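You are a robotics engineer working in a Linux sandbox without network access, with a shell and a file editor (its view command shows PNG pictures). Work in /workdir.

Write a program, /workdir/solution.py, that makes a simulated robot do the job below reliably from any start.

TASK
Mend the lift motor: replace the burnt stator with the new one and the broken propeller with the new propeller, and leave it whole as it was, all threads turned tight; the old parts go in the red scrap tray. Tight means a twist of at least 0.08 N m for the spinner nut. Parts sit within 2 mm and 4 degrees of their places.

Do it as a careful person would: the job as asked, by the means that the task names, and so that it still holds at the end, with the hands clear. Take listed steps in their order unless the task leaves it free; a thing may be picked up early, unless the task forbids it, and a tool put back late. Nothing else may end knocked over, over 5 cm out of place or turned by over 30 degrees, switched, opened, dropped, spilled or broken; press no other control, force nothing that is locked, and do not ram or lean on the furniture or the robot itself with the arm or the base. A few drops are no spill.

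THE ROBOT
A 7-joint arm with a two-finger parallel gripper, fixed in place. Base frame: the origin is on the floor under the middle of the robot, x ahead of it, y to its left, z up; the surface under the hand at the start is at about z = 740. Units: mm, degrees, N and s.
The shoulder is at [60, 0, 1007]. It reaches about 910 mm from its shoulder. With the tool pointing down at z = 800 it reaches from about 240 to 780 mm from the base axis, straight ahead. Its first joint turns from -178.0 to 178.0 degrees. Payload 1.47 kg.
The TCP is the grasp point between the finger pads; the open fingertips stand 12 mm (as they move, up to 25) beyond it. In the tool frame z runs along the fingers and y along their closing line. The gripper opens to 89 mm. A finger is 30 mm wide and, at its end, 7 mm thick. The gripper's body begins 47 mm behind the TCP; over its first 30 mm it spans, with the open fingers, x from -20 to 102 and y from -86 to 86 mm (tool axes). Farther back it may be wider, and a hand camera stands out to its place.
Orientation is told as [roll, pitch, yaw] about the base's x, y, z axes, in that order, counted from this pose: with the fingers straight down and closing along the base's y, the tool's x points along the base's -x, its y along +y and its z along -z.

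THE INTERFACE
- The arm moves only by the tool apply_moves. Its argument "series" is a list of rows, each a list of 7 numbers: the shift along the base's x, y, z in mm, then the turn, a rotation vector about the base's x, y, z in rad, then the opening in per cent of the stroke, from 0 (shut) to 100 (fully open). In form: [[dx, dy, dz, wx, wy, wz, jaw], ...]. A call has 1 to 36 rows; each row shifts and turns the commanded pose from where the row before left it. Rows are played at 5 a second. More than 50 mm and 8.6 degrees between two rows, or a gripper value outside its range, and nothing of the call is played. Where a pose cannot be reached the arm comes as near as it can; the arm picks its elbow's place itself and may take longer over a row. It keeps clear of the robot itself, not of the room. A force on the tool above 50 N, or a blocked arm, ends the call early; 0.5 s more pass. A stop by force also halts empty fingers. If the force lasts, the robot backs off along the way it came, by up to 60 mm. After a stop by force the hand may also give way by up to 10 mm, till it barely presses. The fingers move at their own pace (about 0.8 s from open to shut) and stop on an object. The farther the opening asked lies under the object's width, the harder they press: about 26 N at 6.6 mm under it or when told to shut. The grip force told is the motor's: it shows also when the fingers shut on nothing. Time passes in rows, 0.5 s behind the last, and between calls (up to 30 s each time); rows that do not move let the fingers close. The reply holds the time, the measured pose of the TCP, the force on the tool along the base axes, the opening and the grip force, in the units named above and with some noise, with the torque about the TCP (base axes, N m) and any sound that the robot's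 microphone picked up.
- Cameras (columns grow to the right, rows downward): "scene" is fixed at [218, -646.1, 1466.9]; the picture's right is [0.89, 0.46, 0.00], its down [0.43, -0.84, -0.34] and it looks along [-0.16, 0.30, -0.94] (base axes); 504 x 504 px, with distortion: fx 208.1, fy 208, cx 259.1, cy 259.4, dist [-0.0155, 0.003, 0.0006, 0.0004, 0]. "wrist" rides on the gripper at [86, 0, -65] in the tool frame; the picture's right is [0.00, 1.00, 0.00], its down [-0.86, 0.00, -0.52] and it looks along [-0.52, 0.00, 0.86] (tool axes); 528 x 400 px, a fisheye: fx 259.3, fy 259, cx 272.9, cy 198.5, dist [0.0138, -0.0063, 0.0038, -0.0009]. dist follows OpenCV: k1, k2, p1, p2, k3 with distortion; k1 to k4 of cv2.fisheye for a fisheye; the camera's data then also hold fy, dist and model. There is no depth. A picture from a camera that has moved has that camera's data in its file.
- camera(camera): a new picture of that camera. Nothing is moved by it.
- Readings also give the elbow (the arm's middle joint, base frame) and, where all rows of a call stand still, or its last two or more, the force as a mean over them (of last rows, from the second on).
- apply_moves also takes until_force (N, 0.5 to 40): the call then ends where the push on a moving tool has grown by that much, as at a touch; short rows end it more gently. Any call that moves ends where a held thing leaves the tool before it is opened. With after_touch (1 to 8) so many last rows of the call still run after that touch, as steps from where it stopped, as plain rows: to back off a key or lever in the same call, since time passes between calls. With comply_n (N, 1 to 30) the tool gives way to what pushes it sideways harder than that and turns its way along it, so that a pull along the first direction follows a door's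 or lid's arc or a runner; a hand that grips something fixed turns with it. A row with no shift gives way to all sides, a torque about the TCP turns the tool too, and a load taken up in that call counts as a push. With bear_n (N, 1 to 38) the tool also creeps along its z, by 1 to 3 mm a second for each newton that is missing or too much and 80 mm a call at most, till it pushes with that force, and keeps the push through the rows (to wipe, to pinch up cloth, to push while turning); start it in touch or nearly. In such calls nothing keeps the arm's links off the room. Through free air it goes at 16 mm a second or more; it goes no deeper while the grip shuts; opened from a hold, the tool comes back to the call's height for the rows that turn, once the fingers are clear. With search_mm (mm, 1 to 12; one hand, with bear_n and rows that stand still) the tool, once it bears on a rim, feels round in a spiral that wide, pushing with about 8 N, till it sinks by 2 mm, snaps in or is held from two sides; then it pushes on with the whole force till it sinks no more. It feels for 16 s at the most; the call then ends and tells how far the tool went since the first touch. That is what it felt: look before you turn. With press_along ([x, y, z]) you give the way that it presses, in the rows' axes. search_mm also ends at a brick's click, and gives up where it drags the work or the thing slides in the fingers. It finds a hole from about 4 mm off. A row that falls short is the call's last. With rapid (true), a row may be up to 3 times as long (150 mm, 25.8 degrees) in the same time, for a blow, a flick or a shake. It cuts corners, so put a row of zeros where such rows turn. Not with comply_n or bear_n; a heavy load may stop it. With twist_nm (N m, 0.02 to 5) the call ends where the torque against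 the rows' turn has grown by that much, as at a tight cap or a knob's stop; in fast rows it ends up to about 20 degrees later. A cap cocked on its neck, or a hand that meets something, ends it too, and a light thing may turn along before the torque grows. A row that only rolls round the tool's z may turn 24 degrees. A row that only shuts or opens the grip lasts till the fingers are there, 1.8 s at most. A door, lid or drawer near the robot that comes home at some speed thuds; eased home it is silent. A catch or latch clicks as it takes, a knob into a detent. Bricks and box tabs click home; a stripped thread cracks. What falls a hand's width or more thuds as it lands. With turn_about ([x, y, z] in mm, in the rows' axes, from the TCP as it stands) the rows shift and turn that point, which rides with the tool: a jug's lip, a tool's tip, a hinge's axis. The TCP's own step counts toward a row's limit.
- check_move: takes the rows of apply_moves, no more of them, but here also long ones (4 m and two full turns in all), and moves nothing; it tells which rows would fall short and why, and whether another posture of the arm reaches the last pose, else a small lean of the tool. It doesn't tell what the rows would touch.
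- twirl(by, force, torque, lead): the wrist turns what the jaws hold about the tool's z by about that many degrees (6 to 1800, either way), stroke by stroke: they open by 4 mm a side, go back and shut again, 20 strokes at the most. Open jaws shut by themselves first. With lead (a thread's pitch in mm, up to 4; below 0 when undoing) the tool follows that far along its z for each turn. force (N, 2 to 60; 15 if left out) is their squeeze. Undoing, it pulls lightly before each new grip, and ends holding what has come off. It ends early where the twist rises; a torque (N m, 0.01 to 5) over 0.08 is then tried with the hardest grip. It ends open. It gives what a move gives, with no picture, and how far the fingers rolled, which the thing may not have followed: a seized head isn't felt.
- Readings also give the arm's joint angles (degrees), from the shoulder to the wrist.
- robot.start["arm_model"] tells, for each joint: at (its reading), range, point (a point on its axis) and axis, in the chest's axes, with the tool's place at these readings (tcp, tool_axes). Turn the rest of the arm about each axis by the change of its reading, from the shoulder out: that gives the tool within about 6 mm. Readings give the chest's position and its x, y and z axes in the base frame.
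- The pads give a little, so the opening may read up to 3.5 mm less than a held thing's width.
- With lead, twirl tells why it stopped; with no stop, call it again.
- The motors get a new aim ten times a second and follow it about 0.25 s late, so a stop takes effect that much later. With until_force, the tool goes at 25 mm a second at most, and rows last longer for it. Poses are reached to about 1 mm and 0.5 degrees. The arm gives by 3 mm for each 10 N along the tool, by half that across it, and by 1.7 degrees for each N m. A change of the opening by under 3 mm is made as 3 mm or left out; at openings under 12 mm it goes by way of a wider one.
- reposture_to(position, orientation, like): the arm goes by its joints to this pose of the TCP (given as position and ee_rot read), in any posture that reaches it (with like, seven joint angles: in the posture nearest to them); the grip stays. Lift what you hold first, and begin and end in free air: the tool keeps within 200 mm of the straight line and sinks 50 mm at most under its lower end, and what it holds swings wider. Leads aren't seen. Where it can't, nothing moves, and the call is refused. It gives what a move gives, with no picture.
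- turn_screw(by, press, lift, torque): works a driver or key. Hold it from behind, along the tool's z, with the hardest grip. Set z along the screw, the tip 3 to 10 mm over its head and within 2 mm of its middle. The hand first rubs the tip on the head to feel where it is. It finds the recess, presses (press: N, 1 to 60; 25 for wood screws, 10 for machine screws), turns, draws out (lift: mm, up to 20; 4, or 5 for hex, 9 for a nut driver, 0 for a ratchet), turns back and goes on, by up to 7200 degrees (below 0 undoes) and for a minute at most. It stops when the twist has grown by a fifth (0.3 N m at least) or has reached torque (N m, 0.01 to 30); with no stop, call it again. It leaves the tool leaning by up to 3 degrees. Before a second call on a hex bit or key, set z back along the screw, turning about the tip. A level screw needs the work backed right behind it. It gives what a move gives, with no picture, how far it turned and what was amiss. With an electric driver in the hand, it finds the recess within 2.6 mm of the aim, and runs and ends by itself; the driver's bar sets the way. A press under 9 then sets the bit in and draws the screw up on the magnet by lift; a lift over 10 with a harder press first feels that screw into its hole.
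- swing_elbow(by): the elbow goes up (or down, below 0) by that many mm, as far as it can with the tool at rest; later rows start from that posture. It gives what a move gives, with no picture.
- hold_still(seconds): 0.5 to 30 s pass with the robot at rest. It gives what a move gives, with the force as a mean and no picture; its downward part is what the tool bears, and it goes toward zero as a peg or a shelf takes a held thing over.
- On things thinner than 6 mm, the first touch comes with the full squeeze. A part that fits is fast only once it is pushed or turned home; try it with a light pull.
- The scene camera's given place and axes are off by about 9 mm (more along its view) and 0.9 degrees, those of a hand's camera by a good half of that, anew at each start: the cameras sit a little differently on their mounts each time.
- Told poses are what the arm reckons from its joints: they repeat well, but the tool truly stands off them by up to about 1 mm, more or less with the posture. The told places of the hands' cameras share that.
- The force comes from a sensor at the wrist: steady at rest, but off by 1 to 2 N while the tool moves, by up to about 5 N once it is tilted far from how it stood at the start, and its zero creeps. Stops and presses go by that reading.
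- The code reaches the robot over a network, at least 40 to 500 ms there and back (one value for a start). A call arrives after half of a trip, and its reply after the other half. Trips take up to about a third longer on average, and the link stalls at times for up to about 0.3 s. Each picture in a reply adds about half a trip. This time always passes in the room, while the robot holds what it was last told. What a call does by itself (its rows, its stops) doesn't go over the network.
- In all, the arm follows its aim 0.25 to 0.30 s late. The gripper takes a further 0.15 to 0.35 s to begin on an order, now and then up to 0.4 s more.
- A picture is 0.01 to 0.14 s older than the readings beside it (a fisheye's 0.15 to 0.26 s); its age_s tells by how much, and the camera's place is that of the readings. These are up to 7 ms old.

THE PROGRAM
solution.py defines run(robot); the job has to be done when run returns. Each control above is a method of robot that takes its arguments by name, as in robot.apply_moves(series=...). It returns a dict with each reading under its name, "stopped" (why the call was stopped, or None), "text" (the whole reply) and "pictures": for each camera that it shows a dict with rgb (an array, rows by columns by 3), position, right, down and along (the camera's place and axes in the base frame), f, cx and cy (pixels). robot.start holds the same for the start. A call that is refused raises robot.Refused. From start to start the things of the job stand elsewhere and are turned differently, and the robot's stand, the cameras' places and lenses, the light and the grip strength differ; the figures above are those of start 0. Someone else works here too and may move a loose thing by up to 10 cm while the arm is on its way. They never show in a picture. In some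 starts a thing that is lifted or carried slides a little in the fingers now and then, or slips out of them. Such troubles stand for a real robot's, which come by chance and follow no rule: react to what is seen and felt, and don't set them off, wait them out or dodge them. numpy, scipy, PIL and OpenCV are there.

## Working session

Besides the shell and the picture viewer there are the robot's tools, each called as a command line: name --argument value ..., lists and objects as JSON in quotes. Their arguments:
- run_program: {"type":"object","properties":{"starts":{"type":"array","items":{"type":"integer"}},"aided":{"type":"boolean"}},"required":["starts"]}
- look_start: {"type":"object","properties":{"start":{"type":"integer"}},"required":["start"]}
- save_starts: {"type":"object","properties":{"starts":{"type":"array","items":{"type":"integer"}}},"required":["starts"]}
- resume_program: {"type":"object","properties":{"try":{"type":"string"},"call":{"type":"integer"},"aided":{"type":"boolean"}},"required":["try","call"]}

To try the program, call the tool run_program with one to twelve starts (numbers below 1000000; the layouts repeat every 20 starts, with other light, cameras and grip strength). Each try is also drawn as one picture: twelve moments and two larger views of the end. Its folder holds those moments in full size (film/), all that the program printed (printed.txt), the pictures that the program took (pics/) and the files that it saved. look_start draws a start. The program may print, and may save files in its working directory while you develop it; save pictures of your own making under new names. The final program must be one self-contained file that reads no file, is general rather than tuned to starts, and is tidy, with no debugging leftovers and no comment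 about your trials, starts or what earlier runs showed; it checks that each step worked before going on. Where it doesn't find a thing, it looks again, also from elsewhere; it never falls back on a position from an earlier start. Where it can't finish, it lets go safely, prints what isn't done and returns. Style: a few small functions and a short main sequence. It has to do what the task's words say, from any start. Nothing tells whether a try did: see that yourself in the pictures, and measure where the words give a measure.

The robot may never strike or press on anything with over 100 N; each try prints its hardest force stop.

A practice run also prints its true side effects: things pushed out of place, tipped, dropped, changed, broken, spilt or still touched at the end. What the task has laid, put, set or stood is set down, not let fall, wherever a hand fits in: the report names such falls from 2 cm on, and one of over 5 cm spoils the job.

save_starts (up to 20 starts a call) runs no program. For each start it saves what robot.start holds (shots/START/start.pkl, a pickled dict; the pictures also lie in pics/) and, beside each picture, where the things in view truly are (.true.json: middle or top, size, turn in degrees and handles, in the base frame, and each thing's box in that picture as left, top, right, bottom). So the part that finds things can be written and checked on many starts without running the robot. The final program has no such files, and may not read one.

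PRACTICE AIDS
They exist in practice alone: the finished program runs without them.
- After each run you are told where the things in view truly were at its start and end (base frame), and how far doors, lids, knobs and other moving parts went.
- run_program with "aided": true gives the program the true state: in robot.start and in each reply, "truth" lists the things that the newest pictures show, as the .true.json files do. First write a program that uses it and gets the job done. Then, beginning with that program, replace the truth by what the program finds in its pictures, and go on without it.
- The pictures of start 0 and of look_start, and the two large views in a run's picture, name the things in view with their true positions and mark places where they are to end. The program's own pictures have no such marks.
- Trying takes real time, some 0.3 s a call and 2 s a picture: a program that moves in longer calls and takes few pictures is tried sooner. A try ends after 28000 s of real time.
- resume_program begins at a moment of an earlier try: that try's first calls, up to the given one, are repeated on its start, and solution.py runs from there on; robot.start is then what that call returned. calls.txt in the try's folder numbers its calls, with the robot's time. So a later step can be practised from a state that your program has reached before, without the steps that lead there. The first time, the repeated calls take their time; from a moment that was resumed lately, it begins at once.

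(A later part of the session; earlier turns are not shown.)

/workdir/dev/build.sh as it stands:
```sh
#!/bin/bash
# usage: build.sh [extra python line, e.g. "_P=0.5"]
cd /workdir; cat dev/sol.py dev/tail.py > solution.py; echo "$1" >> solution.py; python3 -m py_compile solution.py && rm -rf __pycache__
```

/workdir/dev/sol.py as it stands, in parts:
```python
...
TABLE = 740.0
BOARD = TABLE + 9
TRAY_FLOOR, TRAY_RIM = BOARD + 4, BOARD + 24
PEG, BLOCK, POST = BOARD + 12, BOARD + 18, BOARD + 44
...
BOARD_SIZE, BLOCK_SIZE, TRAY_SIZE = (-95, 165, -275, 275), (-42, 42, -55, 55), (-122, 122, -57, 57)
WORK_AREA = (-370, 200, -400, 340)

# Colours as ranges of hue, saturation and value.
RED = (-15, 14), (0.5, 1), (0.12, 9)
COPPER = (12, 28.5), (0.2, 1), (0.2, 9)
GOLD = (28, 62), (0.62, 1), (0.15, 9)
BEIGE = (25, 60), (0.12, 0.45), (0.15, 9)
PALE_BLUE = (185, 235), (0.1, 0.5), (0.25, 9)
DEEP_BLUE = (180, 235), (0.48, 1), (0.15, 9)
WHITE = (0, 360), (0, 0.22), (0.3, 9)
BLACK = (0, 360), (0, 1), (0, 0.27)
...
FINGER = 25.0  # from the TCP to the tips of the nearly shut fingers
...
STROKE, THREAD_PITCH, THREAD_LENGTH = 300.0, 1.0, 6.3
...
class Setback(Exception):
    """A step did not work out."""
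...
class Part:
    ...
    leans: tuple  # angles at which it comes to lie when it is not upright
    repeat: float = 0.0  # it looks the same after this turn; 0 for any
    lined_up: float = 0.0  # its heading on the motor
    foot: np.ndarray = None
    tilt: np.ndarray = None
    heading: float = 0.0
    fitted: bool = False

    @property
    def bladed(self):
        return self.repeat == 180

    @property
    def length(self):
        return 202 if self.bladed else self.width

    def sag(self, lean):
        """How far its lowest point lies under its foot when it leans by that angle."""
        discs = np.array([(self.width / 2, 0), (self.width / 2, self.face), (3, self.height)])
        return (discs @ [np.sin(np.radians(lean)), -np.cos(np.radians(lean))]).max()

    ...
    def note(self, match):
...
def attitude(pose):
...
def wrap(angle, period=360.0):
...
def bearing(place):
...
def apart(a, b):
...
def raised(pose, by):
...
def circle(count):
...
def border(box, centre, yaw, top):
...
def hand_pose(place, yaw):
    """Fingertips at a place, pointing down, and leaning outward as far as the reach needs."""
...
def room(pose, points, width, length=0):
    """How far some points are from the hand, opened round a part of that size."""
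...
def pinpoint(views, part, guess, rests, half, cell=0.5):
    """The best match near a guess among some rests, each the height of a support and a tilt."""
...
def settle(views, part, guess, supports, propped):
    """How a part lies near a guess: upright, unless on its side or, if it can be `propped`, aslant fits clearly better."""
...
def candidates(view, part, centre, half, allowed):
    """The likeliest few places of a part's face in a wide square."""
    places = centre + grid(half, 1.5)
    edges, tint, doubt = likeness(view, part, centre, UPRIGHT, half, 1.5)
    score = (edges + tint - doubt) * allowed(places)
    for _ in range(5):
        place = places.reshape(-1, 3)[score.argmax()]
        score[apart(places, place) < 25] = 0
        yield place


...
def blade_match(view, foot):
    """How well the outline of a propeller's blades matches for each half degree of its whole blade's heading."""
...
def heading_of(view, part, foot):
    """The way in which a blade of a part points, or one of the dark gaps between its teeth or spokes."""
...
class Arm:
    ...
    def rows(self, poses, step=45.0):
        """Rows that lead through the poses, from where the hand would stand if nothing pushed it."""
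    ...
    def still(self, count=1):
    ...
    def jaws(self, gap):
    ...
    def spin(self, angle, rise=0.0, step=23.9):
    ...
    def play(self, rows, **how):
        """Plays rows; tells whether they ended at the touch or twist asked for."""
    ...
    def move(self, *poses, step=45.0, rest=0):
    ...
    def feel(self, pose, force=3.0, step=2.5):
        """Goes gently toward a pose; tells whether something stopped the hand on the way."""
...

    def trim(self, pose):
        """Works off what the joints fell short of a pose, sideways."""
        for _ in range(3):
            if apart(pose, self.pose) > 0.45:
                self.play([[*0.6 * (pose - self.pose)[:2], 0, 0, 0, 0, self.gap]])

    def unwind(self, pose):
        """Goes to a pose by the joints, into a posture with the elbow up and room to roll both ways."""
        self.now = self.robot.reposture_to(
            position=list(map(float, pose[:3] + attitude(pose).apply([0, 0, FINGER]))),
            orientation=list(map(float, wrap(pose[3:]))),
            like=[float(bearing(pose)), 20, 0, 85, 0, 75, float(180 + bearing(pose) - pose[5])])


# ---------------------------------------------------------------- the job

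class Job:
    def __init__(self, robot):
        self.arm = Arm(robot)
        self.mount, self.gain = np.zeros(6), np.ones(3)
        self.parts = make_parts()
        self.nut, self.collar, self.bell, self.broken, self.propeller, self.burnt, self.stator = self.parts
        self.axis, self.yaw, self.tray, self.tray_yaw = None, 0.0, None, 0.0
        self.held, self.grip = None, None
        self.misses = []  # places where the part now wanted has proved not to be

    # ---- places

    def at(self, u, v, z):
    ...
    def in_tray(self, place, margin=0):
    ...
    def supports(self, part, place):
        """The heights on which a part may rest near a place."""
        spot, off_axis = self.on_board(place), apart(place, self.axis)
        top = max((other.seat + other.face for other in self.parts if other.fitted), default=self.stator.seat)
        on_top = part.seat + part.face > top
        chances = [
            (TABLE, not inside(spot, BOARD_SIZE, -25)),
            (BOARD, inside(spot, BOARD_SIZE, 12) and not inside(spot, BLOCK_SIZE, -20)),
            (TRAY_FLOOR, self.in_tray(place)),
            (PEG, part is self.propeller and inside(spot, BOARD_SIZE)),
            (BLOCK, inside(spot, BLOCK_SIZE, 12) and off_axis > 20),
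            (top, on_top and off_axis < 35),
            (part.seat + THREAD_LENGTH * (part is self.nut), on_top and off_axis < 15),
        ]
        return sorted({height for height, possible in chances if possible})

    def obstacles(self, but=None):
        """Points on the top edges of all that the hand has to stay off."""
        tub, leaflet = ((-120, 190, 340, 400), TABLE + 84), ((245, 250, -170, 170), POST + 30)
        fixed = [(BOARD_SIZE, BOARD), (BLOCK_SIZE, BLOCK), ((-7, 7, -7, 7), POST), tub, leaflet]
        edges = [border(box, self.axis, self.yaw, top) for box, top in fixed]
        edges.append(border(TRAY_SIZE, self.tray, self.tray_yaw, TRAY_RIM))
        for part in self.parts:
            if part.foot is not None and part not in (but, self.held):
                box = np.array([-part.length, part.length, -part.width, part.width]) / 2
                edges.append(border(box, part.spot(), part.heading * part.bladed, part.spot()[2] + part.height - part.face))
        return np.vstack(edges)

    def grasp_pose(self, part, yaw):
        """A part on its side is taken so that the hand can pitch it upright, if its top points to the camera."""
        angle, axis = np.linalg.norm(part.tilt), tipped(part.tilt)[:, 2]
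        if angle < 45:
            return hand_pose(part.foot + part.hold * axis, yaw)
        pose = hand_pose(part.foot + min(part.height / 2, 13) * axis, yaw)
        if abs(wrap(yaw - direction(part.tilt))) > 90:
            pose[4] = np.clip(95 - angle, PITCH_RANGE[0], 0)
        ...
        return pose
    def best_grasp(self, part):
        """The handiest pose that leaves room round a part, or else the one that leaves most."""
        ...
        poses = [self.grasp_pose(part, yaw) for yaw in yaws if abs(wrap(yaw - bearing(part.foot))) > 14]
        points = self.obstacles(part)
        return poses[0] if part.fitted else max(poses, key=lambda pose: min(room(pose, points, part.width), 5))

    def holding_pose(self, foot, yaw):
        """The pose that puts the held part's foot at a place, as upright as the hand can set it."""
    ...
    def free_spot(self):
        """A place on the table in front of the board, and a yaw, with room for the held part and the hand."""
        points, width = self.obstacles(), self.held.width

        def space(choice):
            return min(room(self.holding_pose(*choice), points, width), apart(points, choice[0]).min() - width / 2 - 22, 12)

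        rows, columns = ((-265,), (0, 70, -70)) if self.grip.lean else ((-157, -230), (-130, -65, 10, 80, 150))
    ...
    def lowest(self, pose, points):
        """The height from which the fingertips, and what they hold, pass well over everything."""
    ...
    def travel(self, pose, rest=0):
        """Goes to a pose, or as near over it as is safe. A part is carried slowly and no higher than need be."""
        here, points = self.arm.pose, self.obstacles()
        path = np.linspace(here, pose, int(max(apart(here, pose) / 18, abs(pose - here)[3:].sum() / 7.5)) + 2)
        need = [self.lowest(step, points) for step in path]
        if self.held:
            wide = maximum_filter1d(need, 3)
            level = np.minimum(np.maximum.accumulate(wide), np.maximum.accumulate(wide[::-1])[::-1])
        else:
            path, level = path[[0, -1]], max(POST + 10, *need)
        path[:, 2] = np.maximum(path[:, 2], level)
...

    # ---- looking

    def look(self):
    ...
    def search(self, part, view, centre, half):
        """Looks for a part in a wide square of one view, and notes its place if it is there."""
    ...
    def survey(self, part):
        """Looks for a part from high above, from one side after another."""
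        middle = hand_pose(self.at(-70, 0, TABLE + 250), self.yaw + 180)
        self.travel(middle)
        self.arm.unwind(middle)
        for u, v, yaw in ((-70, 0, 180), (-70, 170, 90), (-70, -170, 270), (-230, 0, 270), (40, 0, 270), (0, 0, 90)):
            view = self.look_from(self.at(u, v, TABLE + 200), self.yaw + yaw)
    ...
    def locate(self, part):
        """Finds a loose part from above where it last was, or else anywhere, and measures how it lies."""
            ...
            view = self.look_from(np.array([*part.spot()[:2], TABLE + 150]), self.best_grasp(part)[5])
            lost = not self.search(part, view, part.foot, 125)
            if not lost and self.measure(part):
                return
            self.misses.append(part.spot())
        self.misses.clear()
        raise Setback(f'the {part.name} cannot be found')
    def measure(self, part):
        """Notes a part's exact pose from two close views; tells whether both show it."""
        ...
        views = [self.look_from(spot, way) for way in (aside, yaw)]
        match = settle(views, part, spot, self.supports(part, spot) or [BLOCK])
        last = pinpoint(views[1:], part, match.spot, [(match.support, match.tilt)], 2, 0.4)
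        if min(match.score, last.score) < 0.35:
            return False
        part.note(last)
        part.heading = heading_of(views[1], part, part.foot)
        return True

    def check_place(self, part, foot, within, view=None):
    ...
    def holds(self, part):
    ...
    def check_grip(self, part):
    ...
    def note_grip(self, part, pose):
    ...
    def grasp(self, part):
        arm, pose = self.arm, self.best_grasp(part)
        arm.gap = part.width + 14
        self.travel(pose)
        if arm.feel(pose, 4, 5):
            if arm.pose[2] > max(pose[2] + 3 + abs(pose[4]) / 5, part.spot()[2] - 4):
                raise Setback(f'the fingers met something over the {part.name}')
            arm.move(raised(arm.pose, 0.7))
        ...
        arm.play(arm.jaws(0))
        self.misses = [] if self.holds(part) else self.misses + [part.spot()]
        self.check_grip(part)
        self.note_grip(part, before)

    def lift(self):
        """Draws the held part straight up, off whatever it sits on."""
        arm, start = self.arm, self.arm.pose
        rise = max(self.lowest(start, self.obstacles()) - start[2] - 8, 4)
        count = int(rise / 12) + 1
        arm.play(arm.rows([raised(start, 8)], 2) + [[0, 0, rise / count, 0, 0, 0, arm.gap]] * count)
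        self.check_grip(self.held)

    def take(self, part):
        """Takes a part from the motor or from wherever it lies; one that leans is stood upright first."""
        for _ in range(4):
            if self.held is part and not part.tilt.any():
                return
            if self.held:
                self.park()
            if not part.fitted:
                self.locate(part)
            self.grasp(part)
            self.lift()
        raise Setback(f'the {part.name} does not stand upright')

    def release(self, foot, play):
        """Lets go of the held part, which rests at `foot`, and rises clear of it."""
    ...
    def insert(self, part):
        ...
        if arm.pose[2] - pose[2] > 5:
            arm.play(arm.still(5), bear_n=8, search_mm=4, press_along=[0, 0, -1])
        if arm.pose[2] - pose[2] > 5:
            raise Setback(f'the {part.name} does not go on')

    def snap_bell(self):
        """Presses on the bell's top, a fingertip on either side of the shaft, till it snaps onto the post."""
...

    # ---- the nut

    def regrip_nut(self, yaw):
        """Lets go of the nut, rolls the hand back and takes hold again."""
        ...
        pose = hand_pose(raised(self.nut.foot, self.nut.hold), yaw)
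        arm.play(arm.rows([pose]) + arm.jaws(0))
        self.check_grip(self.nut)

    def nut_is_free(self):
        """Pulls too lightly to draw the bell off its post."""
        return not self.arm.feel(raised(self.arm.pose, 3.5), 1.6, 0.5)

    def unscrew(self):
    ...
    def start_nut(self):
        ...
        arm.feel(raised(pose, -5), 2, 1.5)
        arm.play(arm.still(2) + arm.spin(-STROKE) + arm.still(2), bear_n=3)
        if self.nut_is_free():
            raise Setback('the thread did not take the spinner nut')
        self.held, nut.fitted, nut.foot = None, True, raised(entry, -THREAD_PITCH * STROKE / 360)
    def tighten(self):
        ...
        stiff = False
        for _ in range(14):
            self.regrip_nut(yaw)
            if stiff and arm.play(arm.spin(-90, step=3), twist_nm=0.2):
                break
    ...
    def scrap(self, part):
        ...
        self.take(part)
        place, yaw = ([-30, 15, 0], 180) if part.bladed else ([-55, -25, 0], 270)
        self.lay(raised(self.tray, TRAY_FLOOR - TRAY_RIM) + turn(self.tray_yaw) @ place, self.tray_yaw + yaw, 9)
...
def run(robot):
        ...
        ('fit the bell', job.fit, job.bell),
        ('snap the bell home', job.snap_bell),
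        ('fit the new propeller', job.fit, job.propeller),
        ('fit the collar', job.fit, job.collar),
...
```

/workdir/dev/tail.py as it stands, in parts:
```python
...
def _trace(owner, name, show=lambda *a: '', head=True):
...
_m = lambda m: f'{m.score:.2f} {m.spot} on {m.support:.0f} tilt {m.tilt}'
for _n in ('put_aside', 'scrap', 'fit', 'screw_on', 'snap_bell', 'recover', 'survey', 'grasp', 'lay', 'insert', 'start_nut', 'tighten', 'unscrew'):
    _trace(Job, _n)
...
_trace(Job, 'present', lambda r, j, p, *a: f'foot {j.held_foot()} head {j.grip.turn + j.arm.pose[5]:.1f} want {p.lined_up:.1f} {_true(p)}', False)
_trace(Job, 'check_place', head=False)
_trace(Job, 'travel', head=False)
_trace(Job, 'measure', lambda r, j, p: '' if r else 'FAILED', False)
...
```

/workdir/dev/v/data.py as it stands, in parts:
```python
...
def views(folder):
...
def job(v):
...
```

```bash
cd /workdir; cp dev/sol.py dev/sol_v3.py; python3 - <<'EOF'
import re
p='dev/sol.py'; s=open(p).read()
def rep(a,b,n=1):
    global s
    assert s.count(a)==n,(s.count(a),a)
    s=s.replace(a,b)

rep('''WORK_AREA = (-370, 200, -400, 340)
''','''WORK_AREA = (-370, 200, -400, 340)

# What stands fixed about the motor, each with the height of its top.
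FIXTURES = {
    'board': (BOARD_SIZE, BOARD), 'block': (BLOCK_SIZE, BLOCK), 'post': ((-7, 7, -7, 7), POST),
    'connector': ((-10, 10, -62, -48), BLOCK + 8), 'peg': ((42, 48, 197, 203), PEG + 13),
    'foot of the peg': ((30, 60, 185, 215), PEG), 'tub': ((-120, 190, 340, 400), TABLE + 84),
    'leaflet': ((245, 250, -170, 170), POST + 30),
}
''')
rep('''        tub, leaflet = ((-120, 190, 340, 400), TABLE + 84), ((245, 250, -170, 170), POST + 30)
        fixed = [(BOARD_SIZE, BOARD), (BLOCK_SIZE, BLOCK), ((-7, 7, -7, 7), POST), tub, leaflet]
        edges = [border(box, self.axis, self.yaw, top) for box, top in fixed]
''','''        edges = [border(box, self.axis, self.yaw, top) for box, top in FIXTURES.values()]
''')
rep('''        points = self.obstacles(part)
        return poses[0] if part.fitted''','''        points = self.obstacles(part)
        points = points[apart(points, part.spot()) > part.width / 2 - 4]
        return poses[0] if part.fitted''')
rep('''            (TRAY_FLOOR, self.in_tray(place)),
''','''            (TRAY_FLOOR, self.in_tray(place)),
            (TRAY_RIM - 8, part.bladed and self.in_tray(place, 50)),
''')
rep('''        points, width = self.obstacles(), self.held.width

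        def space(choice):
            return min(room(self.holding_pose(*choice), points, width), apart(points, choice[0]).min() - width / 2 - 22, 12)
''','''        points, width, length = self.obstacles(), self.held.width, self.held.length

        def space(choice):
            around = apart(points, choice[0]).min() - width / 2 - 22
            return min(room(self.holding_pose(*choice), points, width, length), around, 12)
''')
rep('''        here, points = self.arm.pose, self.obstacles()
        path = np.linspace(here, pose, int(max(apart(here, pose) / 18, abs(pose - here)[3:].sum() / 7.5)) + 2)
        need''','''        here, points = self.arm.pose, self.obstacles()
        stops = np.array([here, *(hand_pose(end[:3], end[5]) for end in (here, pose) if abs(end[4]) > 12), pose])
        path = np.vstack([np.linspace(a, b, int(max(apart(a, b) / 18, abs(b - a)[3:].sum() / 7.5)) + 2)
                          for a, b in zip(stops, stops[1:])])
        need''')
rep("path, level = path[[0, -1]], max(POST + 10, *need)","path, level = stops, max(POST + 10, *need)")

# arm helpers
rep('''    def trim(self, pose):''','''    def press(self, force, **how):
        """Pushes down with a force and eases off again; gives what was told of the push."""
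        self.play(self.still(8), bear_n=force, **how)
        told = self.now['text']
        self.play(self.still(6), bear_n=1)
        return told

    def trim(self, pose):''')
rep('''        self.now = self.robot.reposture_to(
            position=list(map(float, pose[:3] + attitude(pose).apply([0, 0, FINGER]))),
            orientation=list(map(float, wrap(pose[3:]))),
            like=[float(bearing(pose)), 20, 0, 85, 0, 75, float(180 + bearing(pose) - pose[5])])
''','''        try:
            self.now = self.robot.reposture_to(
                position=list(map(float, pose[:3] + attitude(pose).apply([0, 0, FINGER]))),
                orientation=list(map(float, wrap(pose[3:]))),
                like=[float(bearing(pose)), 20, 0, 85, 0, 75, float(180 + bearing(pose) - pose[5])])
        except self.robot.Refused:
            self.move(pose)
''')
rep('''        self.misses = []  # places where the part now wanted has proved not to be
''','''        self.misses = []  # places where the part now wanted has proved not to be
        self.tried = None  # where the last grasp was made, if it failed
''')
rep('''        """Looks for a part from high above, from one side after another."""
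        middle = hand_pose(self.at(-70, 0, TABLE + 250), self.yaw + 180)
        self.travel(middle)
        self.arm.unwind(middle)
''','''        """Looks for a part from high above, from one side after another."""
        self.untwist()
''')
rep('''    # ---- looking
''','''    def untwist(self):
        """Brings the elbow back up if it has drifted to a side."""
        if np.abs(self.arm.now['joint angles'][2:5:2]).max() > 35:
            middle = hand_pose(self.at(-70, 0, TABLE + 250), self.yaw + 180)
            self.travel(middle)
            self.arm.unwind(middle)

    # ---- looking
''')
rep('''        for _ in range(5):
            if lost and not self.survey(part):
                break
''','''        for _ in range(5):
            if lost and not self.survey(part):
                break
            self.untwist()
''')
rep('''        self.untwist()
        for u, v, yaw in''','''        for u, v, yaw in''')
rep('''        match = settle(views, part, spot, self.supports(part, spot) or [BLOCK])
        last = pinpoint(views[1:], part, match.spot, [(match.support, match.tilt)], 2, 0.4)
        if min(match.score, last.score) < 0.35:
            return False
        part.note(last)
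        part.heading = heading_of(views[1], part, part.foot)
        return True
''','''        propped = apart(self.obstacles(part), spot).min() < part.length / 2 + 10
        match = settle(views, part, spot, self.supports(part, spot) or [BLOCK], propped)
        last = pinpoint(views[1:], part, match.spot, [(match.support, match.tilt)], 2, 0.4)
        part.note(last)
        blades = [blade_match(view, part.foot).max() if part.bladed else 1 for view in views]
        part.heading = heading_of(views[int(blades[1] >= blades[0])], part, part.foot)
        return min(match.score, last.score, max(blades)) > 0.35
''')
rep('''        arm.gap = part.width + 14
        self.travel(pose)
        if arm.feel(pose, 4, 5):
            if arm.pose[2] > max(pose[2] + 3 + abs(pose[4]) / 5, part.spot()[2] - 4):
''','''        arm.gap, self.tried = part.width + 14, part.spot()
        self.travel(pose)
        if arm.feel(pose, 4, 5):
            if arm.pose[2] > (pose[2] + 8 if part.lying else part.spot()[2] - 3):
''')
rep('''        self.misses = [] if self.holds(part) else self.misses + [part.spot()]
        self.check_grip(part)
        self.note_grip(part, before)

    def lift(self):
        """Draws the held part straight up, off whatever it sits on."""
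        arm, start = self.arm, self.arm.pose
        rise = max(self.lowest(start, self.obstacles()) - start[2] - 8, 4)
        count = int(rise / 12) + 1
        arm.play(arm.rows([raised(start, 8)], 2) + [[0, 0, rise / count, 0, 0, 0, arm.gap]] * count)
        self.check_grip(self.held)
''','''        self.check_grip(part)
        if arm.feel(raised(arm.pose, 8), 15 if part.fitted else 4, 2):
            raise Setback(f'the {part.name} does not come up')
        self.misses, self.tried = [], None
        self.note_grip(part, before)

    def drag(self, part):
        """Slides a part that the fingers cannot get round toward open ground, with their tips on its top."""
        arm, spot, points = self.arm, part.spot(), self.obstacles(part)
        points = points[points[:, 2] > part.foot[2] - part.sag(np.linalg.norm(part.tilt)) + 3]
        way = max(45 * circle(16), key=lambda way: apart(points, spot[:2] + way).min())
        pose = hand_pose(raised(spot, -8), self.best_grasp(part)[5])
        arm.gap, self.tried = 12, None
        self.misses.append(spot)
        self.travel(pose)
        if arm.feel(pose):
            arm.play(arm.still(2) + [[*way / 12, 0, 0, 0, 0, arm.gap]] * 12, bear_n=4)
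        arm.play(arm.jaws(18) + arm.rows([raised(arm.pose, 50)], 20))

    def lift(self):
        """Draws the held part straight up, off whatever it sits on."""
        pose = self.arm.pose
        self.arm.move(raised(pose, max(self.lowest(pose, self.obstacles()) - pose[2], 4)), step=12)
        self.check_grip(self.held)
''')
rep('''                self.locate(part)
            self.grasp(part)
''','''                self.locate(part)
            if not part.fitted and self.tried is not None and apart(self.tried, part.spot()) < 5:
                self.drag(part)
                self.locate(part)
            self.grasp(part)
''')
rep('''    def sag(self, lean):''','''    @property
    def lying(self):
        return np.linalg.norm(self.tilt) > 45

    def sag(self, lean):''')
rep('''        if angle < 45:
            return hand_pose(part.foot''','''        if not part.lying:
            return hand_pose(part.foot''')
rep('''            arm.play(arm.still(5), bear_n=8, search_mm=4, press_along=[0, 0, -1])
''','''            arm.press(8, search_mm=4, press_along=[0, 0, -1])
''')
a=s.index("    def snap_bell(self):"); b=s.index("    # ---- the nut")
s=s[:a].rstrip('\n')+'''
        if part is self.bell and not any('snap' in arm.press(force, comply_n=1) for force in (23, 30, 37)):
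            raise Setback('the bell does not snap home')

'''+s[b:]
rep('''        ('snap the bell home', job.snap_bell),
''','')
rep("place, yaw = ([-30, 15, 0], 180)","place, yaw = ([-8, 15, 0], 180)")
rep('''        return not self.arm.feel(raised(self.arm.pose, 3.5), 1.6, 0.5)
''','''        load = max(self.arm.now['contact_force'][2], 0)
        return not self.arm.feel(raised(self.arm.pose, 3.5 + load), 1.6 + load, 0.5)
''')
rep('''        arm.play(arm.still(2) + arm.spin(-STROKE) + arm.still(2), bear_n=3)
''','''        arm.play(arm.still(2) + arm.spin(-STROKE) + arm.still(2), bear_n=3)
        arm.play(arm.still(5), bear_n=1)
''')
open(p,'w').write(s)
p='dev/tail.py'; s=open(p).read()
s=s.replace("'snap_bell', ","'drag', ").replace("_trace(Job, 'check_place', head=False)","_trace(Job, 'check_place', head=False)\n_trace(Job, 'untwist', head=False)")
open(p,'w').write(s)
EOF
grep -n "def unscrew" -A16 dev/sol.py; cat dev/v/data.py; cat dev/v/ev.py
```

```text
862:    def unscrew(self):
863-        arm, nut = self.arm, self.nut
864-        yaw, rise = bearing(self.axis) + 180 - STROKE / 2, THREAD_PITCH * STROKE / 360
865-        arm.gap = 34
866-        arm.move(hand_pose(raised(nut.foot, nut.hold), arm.pose[5]), step=10)
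867-        for _ in range(12):
868-            self.regrip_nut(yaw)
869-            arm.play(arm.spin(STROKE, rise) + arm.still(2))
870-            nut.foot = self.at(0, 0, min(nut.foot[2] + rise, nut.seat + THREAD_LENGTH))
871-            pose = arm.pose
872-            if nut.foot[2] == nut.seat + THREAD_LENGTH and self.nut_is_free():
873-                self.note_grip(nut, pose)
874-                return self.lift()
875-        raise Setback('the spinner nut does not come off')
876-
877-    def start_nut(self):
878-        """Sets the held nut on the shaft and turns it till the thread has taken it."""
import sys, glob, pickle, os
sys.path.insert(0, '/workdir/dev')
import numpy as np, cv2
import sol
TN = {'spinner nut': 'spinner nut', 'collar': 'propeller collar', 'bell': 'motor bell'}
def views(folder):
    out = []
    with open(folder + '/views.pkl', 'rb') as f:
        while True:
            try: out.append(pickle.load(f))
            except EOFError: break
    for v in out: v['folder'] = folder
    return out
def view(v):
    pic = dict(v['pic'], rgb=cv2.imread(f"{v['folder']}/v{v['n']:03d}.png")[:, :, ::-1].copy())
    return sol.View(pic, v['mount'], v['gain'])
def truth(v, part):
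    return v['truth'].get(TN.get(part.name, part.name))
def job(v):
    class R: start = {'finger_gap': 89}
    j = sol.Job(R()); j.axis, j.yaw = v['axis'], v['yaw']
    j.tray, j.tray_yaw = j.at(35, -208, sol.TRAY_RIM), j.yaw
    return j
if __name__ == '__main__':
    for f in sorted(glob.glob('runs/021_start*')):
        vs = views(f); print(f, len(vs), os.path.getsize(f + '/views.pkl'))
    print(vs[5]['truth'].keys(), vs[5]['truth']['new stator'], vs[5]['ctx'])
"""wide-search evaluation"""
import sys, time; sys.path.insert(0, '/workdir/dev/v')
from data import *
from multiprocessing import Pool
np.set_printoptions(precision=0, suppress=True, linewidth=200)
def cases(pattern):
    out = []
    for f in sorted(glob.glob(pattern)):
        last = {}
        for v in views(f):
            last.update(v['truth'])
            if v['axis'] is None or v['pic']['position'][2] < 955 or 'find_motor' in v['ctx']: continue
            out.append(dict(v, known=dict(last)))
    return out
def one(v):
    V, res = view(v), []
    for k in range(7):
        j = job(v); part = j.parts[k]
        for p in j.parts:
            t = v['known'].get(TN.get(p.name, p.name))
            if t:
                c = np.array(t['centre']); p.foot, p.tilt = c - [0, 0, p.height / 2], sol.UPRIGHT
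                p.fitted = sol.apart(c, j.axis) < (18 if p is j.broken else 3) and t['tilt'] < 3
        t = v['known'].get(TN.get(part.name, part.name))
        if not t or part.fitted or part is j.broken: continue
        c = np.array(t['centre']); px = V.pixels(c)
        centre = np.array([*(V.eye + V.axes[2] / -V.axes[2][2] * (V.eye[2] - 750) * 0.65)[:2], sol.BOARD])
        half = 280 if V.eye[2] > 1000 else 125
        inw = abs(c - centre)[:2].max() < half - 5
        vis = inw and truth(v, part) and 25 < px[1] < 222 and np.hypot(px[0] - 272, px[1] - 198) < 235
        hidden = not inw and abs(c - centre)[:2].max() > half + 30
        if not vis and not hidden: continue
        got = []
        orig = sol.pinpoint
        def spy(*a, **kw):
            m = orig(*a, **kw); got.append(m); return m
        sol.pinpoint = spy
        part.foot = None
        ok = j.search(part, V, centre, half)
        sol.pinpoint = orig
        others = [o.spot() for o in j.parts if o is not part and o.foot is not None and not o.fitted]
        got = [m for m in got if V.past_fingers(m.spot) and all(sol.apart(m.spot, o) > 18 for o in others) and sol.inside(j.on_board(m.spot), sol.WORK_AREA)]
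        got = [m._replace(score=m.score - m.doubt) for m in got]
        right = [m.score for m in got if sol.apart(m.spot, c) < 20]
        wrong = [m for m in got if sol.apart(m.spot, c) >= 20]
        w = max(wrong, key=lambda m: m.score, default=None)
        good = ok and sol.apart(part.spot(), c) < 20 if vis else not ok
        res.append((part.name, bool(vis), bool(good), max(right, default=-1), w.score if w else -1, v['folder'][5:] + f"/v{v['n']:03d}", t['tilt'], w and V.pixels(w.spot), w and np.linalg.norm(w.tilt)))
    return res
if __name__ == '__main__':
    cs = cases(sys.argv[1])[::int(sys.argv[2]) if len(sys.argv) > 2 else 1]
    t0 = time.time(); cv2.setNumThreads(1)
    with Pool(2) as p: R = [r for rs in p.map(one, cs) for r in rs]
    pickle.dump(R, open('/tmp/ev.pkl', 'wb'))
    print(len(cs), 'views', round(time.time() - t0), 's')
    for name in sorted({r[0] for r in R}):
        a = [r for r in R if r[0] == name and r[1]]; b = [r for r in R if r[0] == name and not r[1]]
        print(f'{name:16s} seen {sum(r[2] for r in a)}/{len(a)} true', np.percentile([r[3] for r in a] or [0], [0, 10, 50]) * 100, f'absent ok {sum(r[2] for r in b)}/{len(b)} false', np.percentile([r[4] for r in a + b], [50, 90, 100]) * 100)
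    for r in [r for r in R if not r[2] and r[1]][:12]: print(r[0], f'{r[3]:.2f} {r[4]:.2f}', *r[5:])
```

```bash
cd /workdir; python3 - <<'EOF'
p='dev/sol.py'; s=open(p).read()
def rep(a,b,n=1):
    global s
    assert s.count(a)==n,(s.count(a),a)
    s=s.replace(a,b)
rep('''            lost = not self.search(part, view, part.foot, 125)
            if not lost and self.measure(part):
                return
            self.misses.append(part.spot())
''','''            seen = self.search(part, view, part.foot, 125)
            if seen or lost:
                spot = part.spot()
                if self.measure(part):
                    return
                self.misses.append(spot)
            lost = not seen
''')
rep("15 if part.fitted else 4, 2)","15 if part is self.bell else 6, 2)")
rep('''        arm.gap, self.tried = part.width + 14, part.spot()
        self.travel(pose)
''','''        arm.gap, self.tried = part.width + 14, part.spot()
        self.travel(pose)
        part.fitted = False
''')
rep('''            if not part.fitted:
                self.locate(part)
            if not part.fitted and self.tried is not None and apart(self.tried, part.spot()) < 5:
                self.drag(part)
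                self.locate(part)
''','''            if not part.fitted:
                self.locate(part)
            if self.tried is not None and apart(self.tried, part.spot()) < 5 < apart(self.tried, self.axis):
                self.drag(part)
                self.locate(part)
''')
rep('''        for _ in range(14):
            self.regrip_nut(yaw)
''','''        for _ in range(14):
            self.regrip_nut(yaw)
''')
rep('''        arm.play(arm.rows([pose]) + arm.jaws(0))
        self.check_grip(self.nut)
''','''        arm.play(arm.rows([pose]) + arm.jaws(0))
        self.nut.fitted = self.holds(self.nut)
        self.check_grip(self.nut)
''')
open(p,'w').write(s)
EOF
dev/build.sh
```

```text
(no output)
```

run_program --starts '[12,16,17,18,3,14,19,4]' --aided true

```text
start 12: the program ran to its end; ended at 769 s after 325 calls; force stops 0; side effects: none; picture: runs/024_start12/film.png
truly, at the start (base frame, mm): new stator middle [542.0, -526.0, 756.0], turned 119.0 degrees; new propeller middle [609.0, -362.0, 766.0], turned 135.0 degrees; motor bell middle [436.0, -472.0, 802.0], turned -135.0 degrees; spinner nut middle [436.0, -472.0, 833.0], turned -135.0 degrees; broken propeller middle [445.0, -460.0, 806.0], turned -127.0 degrees; lift scrap top [314.0, -644.0, 753.0], turned -135.0 degrees; red scrap tray middle [314.0, -644.0, 761.0], turned -135.0 degrees; motor test block middle [436.0, -472.0, 771.0], turned -135.0 degrees; blue project board middle [461.0, -496.0, 756.0], turned -135.0 degrees; landing pad middle [137.0, -793.0, 764.0], its own corners [[139.0, -802.0, 741.0], [147.0, -677.0, 750.0], [165.0, -748.0, 830.0], [130.0, -946.0, 741.0]], 19% lying open
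truly, at the end (base frame, mm): new stator middle [427.0, -461.0, 785.0], turned 106.0 degrees; new propeller middle [610.0, -362.0, 766.0], turned 135.0 degrees; propeller collar middle [279.0, -407.0, 744.0], turned -134.0 degrees; motor bell middle [334.0, -355.0, 766.0], turned -147.0 degrees; spinner nut middle [234.0, -452.0, 752.0], turned 54.0 degrees; burnt stator middle [257.0, -622.0, 760.0], turned -135.0 degrees; broken propeller middle [330.0, -638.0, 758.0], turned 133.0 degrees; lift scrap top [314.0, -644.0, 753.0], turned -135.0 degrees; motor test block middle [428.0, -461.0, 771.0], turned -133.0 degrees; blue project board middle [461.0, -497.0, 756.0], turned -135.0 degrees; red scrap tray middle [314.0, -644.0, 761.0], turned -135.0 degrees
Setback: the bell does not snap home
Setback: the bell does not go on
Setback: the bell does not snap home
Setback: the bell does not go on
Setback: the bell does not go on
Setback: the bell does not go on
Setback: the bell does not go on
Setback: stopped in row 3: the held thing left the tool; the commanded pose is now the measured one
Not done: fit the bell; fit the new propeller; fit the collar; screw the spinner nut tight

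start 16: the program ran to its end; ended at 1569 s after 547 calls; force stops 0; side effects: none; picture: runs/024_start16/film.png
truly, at the start (base frame, mm): new stator middle [600.0, -480.0, 756.0], turned 137.0 degrees; new propeller middle [609.0, -362.0, 766.0], turned 135.0 degrees; motor bell middle [436.0, -472.0, 802.0], turned -135.0 degrees; spinner nut middle [436.0, -472.0, 833.0], turned -135.0 degrees; broken propeller middle [445.0, -460.0, 806.0], turned -127.0 degrees; lift scrap top [314.0, -644.0, 753.0], turned -135.0 degrees
truly, at the end (base frame, mm): new stator middle [436.0, -472.0, 785.0], turned 135.0 degrees; new propeller middle [436.0, -472.0, 808.0], turned 149.0 degrees; propeller collar middle [436.0, -472.0, 817.0], turned 123.0 degrees; motor bell middle [436.0, -472.0, 803.0], turned 166.0 degrees; spinner nut middle [436.0, -472.0, 834.0], turned 59.0 degrees; burnt stator middle [257.0, -622.0, 760.0], turned -134.0 degrees; broken propeller middle [327.0, -639.0, 758.0], turned 127.0 degrees; lift scrap top [315.0, -644.0, 753.0], turned -135.0 degrees; motor test block middle [436.0, -472.0, 771.0], turned -135.0 degrees; blue project board middle [462.0, -497.0, 756.0], turned -135.0 degrees; red scrap tray middle [315.0, -644.0, 761.0], turned -135.0 degrees; lift motor leaflet middle [629.0, -700.0, 873.0], turned -142.0 degrees
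Setback: the spinner nut does not get tight
Setback: the spinner nut does not get tight
Setback: the spinner nut does not get tight
Setback: the spinner nut does not get tight
Setback: the spinner nut does not get tight
Setback: the spinner nut does not get tight
Setback: the spinner nut does not get tight
Setback: the spinner nut does not get tight
Not done: screw the spinner nut tight

start 17: the program ran to its end; ended at 830 s after 321 calls; force stops 0; side effects: none; picture: runs/024_start17/film.png
truly, at the start (base frame, mm): new stator middle [601.0, -399.0, 756.0], turned 52.0 degrees; new propeller middle [645.0, -327.0, 766.0], turned 135.0 degrees; propeller collar middle [472.0, -436.0, 816.0], turned -135.0 degrees; motor bell middle [472.0, -436.0, 802.0], turned -135.0 degrees; spinner nut middle [472.0, -436.0, 833.0], turned -135.0 degrees; burnt stator middle [472.0, -436.0, 785.0], turned -135.0 degrees; broken propeller middle [481.0, -424.0, 806.0], turned -127.0 degrees; lift scrap top [349.0, -608.0, 753.0], turned -135.0 degrees; motor test block middle [472.0, -436.0, 771.0], turned -135.0 degrees; blue project board middle [496.0, -461.0, 756.0], turned -135.0 degrees; red scrap tray middle [349.0, -608.0, 761.0], turned -135.0 degrees
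truly, at the end (base frame, mm): new stator middle [462.0, -428.0, 785.0], turned 45.0 degrees; new propeller middle [645.0, -327.0, 766.0], turned 135.0 degrees; propeller collar middle [316.0, -370.0, 744.0], turned -135.0 degrees; motor bell middle [371.0, -317.0, 766.0], turned -126.0 degrees; spinner nut middle [270.0, -414.0, 752.0], turned 51.0 degrees; broken propeller middle [365.0, -605.0, 758.0], turned 134.0 degrees; lift scrap top [349.0, -608.0, 753.0], turned -135.0 degrees; motor test block middle [463.0, -428.0, 771.0], turned -135.0 degrees; blue project board middle [496.0, -461.0, 756.0], turned -135.0 degrees; red scrap tray middle [349.0, -608.0, 761.0], turned -135.0 degrees
Setback: the bell does not snap home
Setback: the bell does not snap home
Setback: the bell does not go on
Setback: the bell does not go on
Setback: the bell does not go on
Setback: the bell does not go on
Setback: the bell does not go on
Setback: the bell does not go on
Not done: fit the bell; fit the new propeller; fit the collar; screw the spinner nut tight

start 18: the program ran to its end; ended at 486 s after 236 calls; force stops 0; side effects: none; picture: runs/024_start18/film.png
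truly, at the start (base frame, mm): new stator middle [665.0, -398.0, 756.0], turned -159.0 degrees; new propeller middle [574.0, -398.0, 766.0], turned 135.0 degrees; propeller collar middle [401.0, -507.0, 816.0], turned -135.0 degrees; motor bell middle [401.0, -507.0, 802.0], turned -135.0 degrees; spinner nut middle [401.0, -507.0, 833.0], turned -135.0 degrees; burnt stator middle [401.0, -507.0, 785.0], turned -135.0 degrees; broken propeller middle [410.0, -495.0, 806.0], turned -127.0 degrees; lift scrap top [278.0, -679.0, 753.0], turned -135.0 degrees; motor test block middle [401.0, -507.0, 771.0], turned -135.0 degrees
truly, at the end (base frame, mm): new stator middle [401.0, -507.0, 785.0], turned -46.0 degrees; new propeller middle [401.0, -507.0, 806.0], turned -128.0 degrees; propeller collar middle [401.0, -507.0, 816.0], turned -97.0 degrees; motor bell middle [401.0, -507.0, 802.0], turned -130.0 degrees; spinner nut middle [401.0, -507.0, 833.0], turned 104.0 degrees; burnt stator middle [224.0, -657.0, 760.0], turned -135.0 degrees; broken propeller middle [297.0, -673.0, 758.0], turned 134.0 degrees; lift scrap top [278.0, -679.0, 753.0], turned -135.0 degrees; motor test block middle [401.0, -507.0, 771.0], turned -135.0 degrees; blue project board middle [426.0, -532.0, 756.0], turned -135.0 degrees; red scrap tray middle [278.0, -679.0, 761.0], turned -135.0 degrees; lift motor leaflet middle [616.0, -696.0, 873.0], turned -137.0 degrees
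Setback: stopped in row 19: the held thing left the tool; the commanded pose is now the measured one
The motor is mended.

start 3: the program ran to its end; ended at 962 s after 381 calls; force stops 0; side effects: lift block was pushed out of place; picture: runs/024_start3/film.png
truly, at the start (base frame, mm): new stator middle [668.0, -381.0, 754.0], turned -16.0 degrees; new propeller middle [574.0, -398.0, 766.0], turned 135.0 degrees; propeller collar middle [401.0, -507.0, 816.0], turned -135.0 degrees; motor bell middle [401.0, -507.0, 802.0], turned -135.0 degrees; spinner nut middle [401.0, -507.0, 833.0], turned -135.0 degrees; burnt stator middle [401.0, -507.0, 785.0], turned -135.0 degrees; broken propeller middle [410.0, -495.0, 806.0], turned -127.0 degrees; lift scrap top [278.0, -679.0, 753.0], turned -135.0 degrees; blue club t-shirt middle [755.0, -224.0, 779.0], its own corners (two of the hem, then the upper outer ends) [[816.0, -170.0, 746.0], [775.0, -236.0, 745.0], [674.0, -166.0, 745.0], [850.0, -232.0, 747.0]], the middle of its top edge [653.0, -251.0, 746.0], 17% lying open
truly, at the end (base frame, mm): new stator middle [208.0, -324.0, 776.0], turned -54.0 degrees; new propeller middle [574.0, -398.0, 766.0], turned 135.0 degrees; propeller collar middle [245.0, -440.0, 744.0], turned 156.0 degrees; motor bell middle [208.0, -324.0, 793.0], turned 11.0 degrees; spinner nut middle [199.0, -484.0, 752.0], turned 52.0 degrees; burnt stator middle [225.0, -657.0, 760.0], turned -135.0 degrees; broken propeller middle [297.0, -674.0, 758.0], turned 135.0 degrees; lift scrap top [278.0, -679.0, 753.0], turned -135.0 degrees; motor test block middle [208.0, -324.0, 762.0], turned 11.0 degrees; blue project board middle [426.0,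 -532.0, 756.0], turned -135.0 degrees; red scrap tray middle [278.0, -679.0, 761.0], turned -135.0 degrees
Setback: stopped in row 10: the held thing left the tool; the commanded pose is now the measured one
Setback: the bell does not snap home
Setback: the bell does not go on
Setback: the bell does not go on
Setback: the bell does not go on
Setback: the bell does not go on
Setback: the bell is not where it should be
Setback: the bell does not snap home
Setback: the bell found no rest
Setback: stopped in row 15: the held thing left the tool; the commanded pose is now the measured one
Not done: fit the bell; fit the new propeller; fit the collar; screw the spinner nut tight

start 14: the program ran to its end; ended at 790 s after 313 calls; force stops 0; side effects: none; picture: runs/024_start14/film.png
truly, at the start (base frame, mm): new stator middle [708.0, 238.0, 756.0], turned 151.0 degrees; new propeller middle [637.0, 175.0, 766.0], turned -180.0 degrees; motor bell middle [592.0, -25.0, 802.0], turned -90.0 degrees; spinner nut middle [592.0, -25.0, 833.0], turned -90.0 degrees; burnt stator middle [592.0, -25.0, 785.0], turned -90.0 degrees; broken propeller middle [590.0, -10.0, 806.0], turned -82.0 degrees; lift scrap top [627.0, -233.0, 753.0], turned -90.0 degrees; motor test block middle [592.0, -25.0, 771.0], turned -90.0 degrees; blue project board middle [627.0, -25.0, 756.0], turned -90.0 degrees; red scrap tray middle [627.0, -233.0, 761.0], turned -90.0 degrees
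truly, at the end (base frame, mm): new stator middle [581.0, -25.0, 785.0], turned -60.0 degrees; new propeller middle [637.0, 175.0, 766.0], turned -180.0 degrees; propeller collar middle [435.0, -89.0, 744.0], turned -67.0 degrees; motor bell middle [435.0, -16.0, 766.0], turned -80.0 degrees; spinner nut middle [435.0, -155.0, 752.0], turned 98.0 degrees; burnt stator middle [573.0, -258.0, 760.0], turned -90.0 degrees; broken propeller middle [634.0, -218.0, 758.0], turned -180.0 degrees; lift scrap top [627.0, -233.0, 753.0], turned -90.0 degrees; motor test block middle [581.0, -24.0, 771.0], turned -89.0 degrees; blue project board middle [627.0, -25.0, 756.0], turned -90.0 degrees; red scrap tray middle [627.0, -233.0, 761.0], turned -90.0 degrees; lift motor leaflet middle [878.0, -50.0, 873.0], turned -86.0 degrees
Setback: the bell does not snap home
Setback: the bell is not where it should be
Setback: the bell does not snap home
Setback: the bell does not go on
Setback: the bell does not go on
Setback: the bell does not go on
Setback: the bell does not go on
Setback: the bell does not go on
Not done: fit the bell; fit the new propeller; fit the collar; screw the spinner nut tight

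start 19: the program ran to its end; ended at 790 s after 311 calls; force stops 0; side effects: none; picture: runs/024_start19/film.png
truly, at the start (base frame, mm): new stator middle [558.0, -496.0, 756.0], turned -77.0 degrees; new propeller middle [609.0, -433.0, 766.0], turned 135.0 degrees; propeller collar middle [436.0, -542.0, 816.0], turned -135.0 degrees; motor bell middle [436.0, -542.0, 802.0], turned -135.0 degrees; spinner nut middle [436.0, -542.0, 833.0], turned -135.0 degrees; burnt stator middle [436.0, -542.0, 785.0], turned -135.0 degrees; broken propeller middle [445.0, -530.0, 806.0], turned -127.0 degrees; lift scrap top [314.0, -714.0, 753.0], turned -135.0 degrees; motor test block middle [436.0, -542.0, 771.0], turned -135.0 degrees
truly, at the end (base frame, mm): new stator middle [432.0, -537.0, 785.0], turned -65.0 degrees; new propeller middle [609.0, -433.0, 766.0], turned 135.0 degrees; propeller collar middle [279.0, -477.0, 744.0], turned -135.0 degrees; motor bell middle [333.0, -424.0, 766.0], turned -124.0 degrees; spinner nut middle [234.0, -523.0, 752.0], turned 53.0 degrees; burnt stator middle [258.0, -692.0, 760.0], turned -134.0 degrees; broken propeller middle [330.0, -708.0, 758.0], turned 135.0 degrees; lift scrap top [314.0, -714.0, 753.0], turned -135.0 degrees; motor test block middle [432.0, -537.0, 771.0], turned -135.0 degrees; blue project board middle [461.0, -567.0, 756.0], turned -135.0 degrees; red scrap tray middle [314.0, -714.0, 761.0], turned -135.0 degrees; lift motor leaflet middle [642.0, -742.0, 873.0], turned -134.0 degrees
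Setback: the bell does not snap home
Setback: the bell does not go on
Setback: the bell does not go on
Setback: the bell does not go on
Setback: the bell does not go on
Setback: the bell does not go on
Setback: the bell does not go on
Setback: the bell does not go on
Not done: fit the bell; fit the new propeller; fit the collar; screw the spinner nut tight

start 4: the program ran to its end; ended at 752 s after 325 calls; force stops 0; side effects: none; picture: runs/024_start4/film.png
truly, at the start (base frame, mm): new stator middle [702.0, 112.0, 756.0], turned -50.0 degrees; new propeller middle [637.0, 175.0, 766.0], turned -180.0 degrees; propeller collar middle [592.0, -25.0, 816.0], turned -90.0 degrees; motor bell middle [592.0, -25.0, 802.0], turned -90.0 degrees; spinner nut middle [592.0, -25.0, 833.0], turned -90.0 degrees; broken propeller middle [590.0, -10.0, 806.0], turned -82.0 degrees; lift scrap top [627.0, -233.0, 753.0], turned -90.0 degrees; landing pad middle [607.0, -463.0, 764.0], its own corners [[616.0, -469.0, 741.0], [533.0, -375.0, 750.0], [596.0, -412.0, 830.0], [711.0, -577.0, 741.0]], 19% lying open; red scrap tray middle [627.0, -233.0, 761.0], turned -90.0 degrees
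truly, at the end (base frame, mm): new stator middle [582.0, -24.0, 785.0], turned -64.0 degrees; new propeller middle [637.0, 175.0, 766.0], turned -180.0 degrees; propeller collar middle [436.0, -90.0, 744.0], turned -90.0 degrees; motor bell middle [436.0, -16.0, 766.0], turned -101.0 degrees; spinner nut middle [435.0, -155.0, 752.0], turned 97.0 degrees; broken propeller middle [634.0, -218.0, 758.0], turned 180.0 degrees; motor test block middle [581.0, -25.0, 771.0], turned -89.0 degrees; blue project board middle [627.0, -25.0, 756.0], turned -90.0 degrees; red scrap tray middle [627.0, -233.0, 761.0], turned -90.0 degrees
Setback: the bell does not snap home
Setback: the bell does not snap home
Setback: the bell does not go on
Setback: the bell does not go on
Setback: the bell does not go on
Setback: the bell does not go on
Setback: the bell does not go on
Setback: the bell does not go on
Not done: fit the bell; fit the new propeller; fit the collar; screw the spinner nut tight
```

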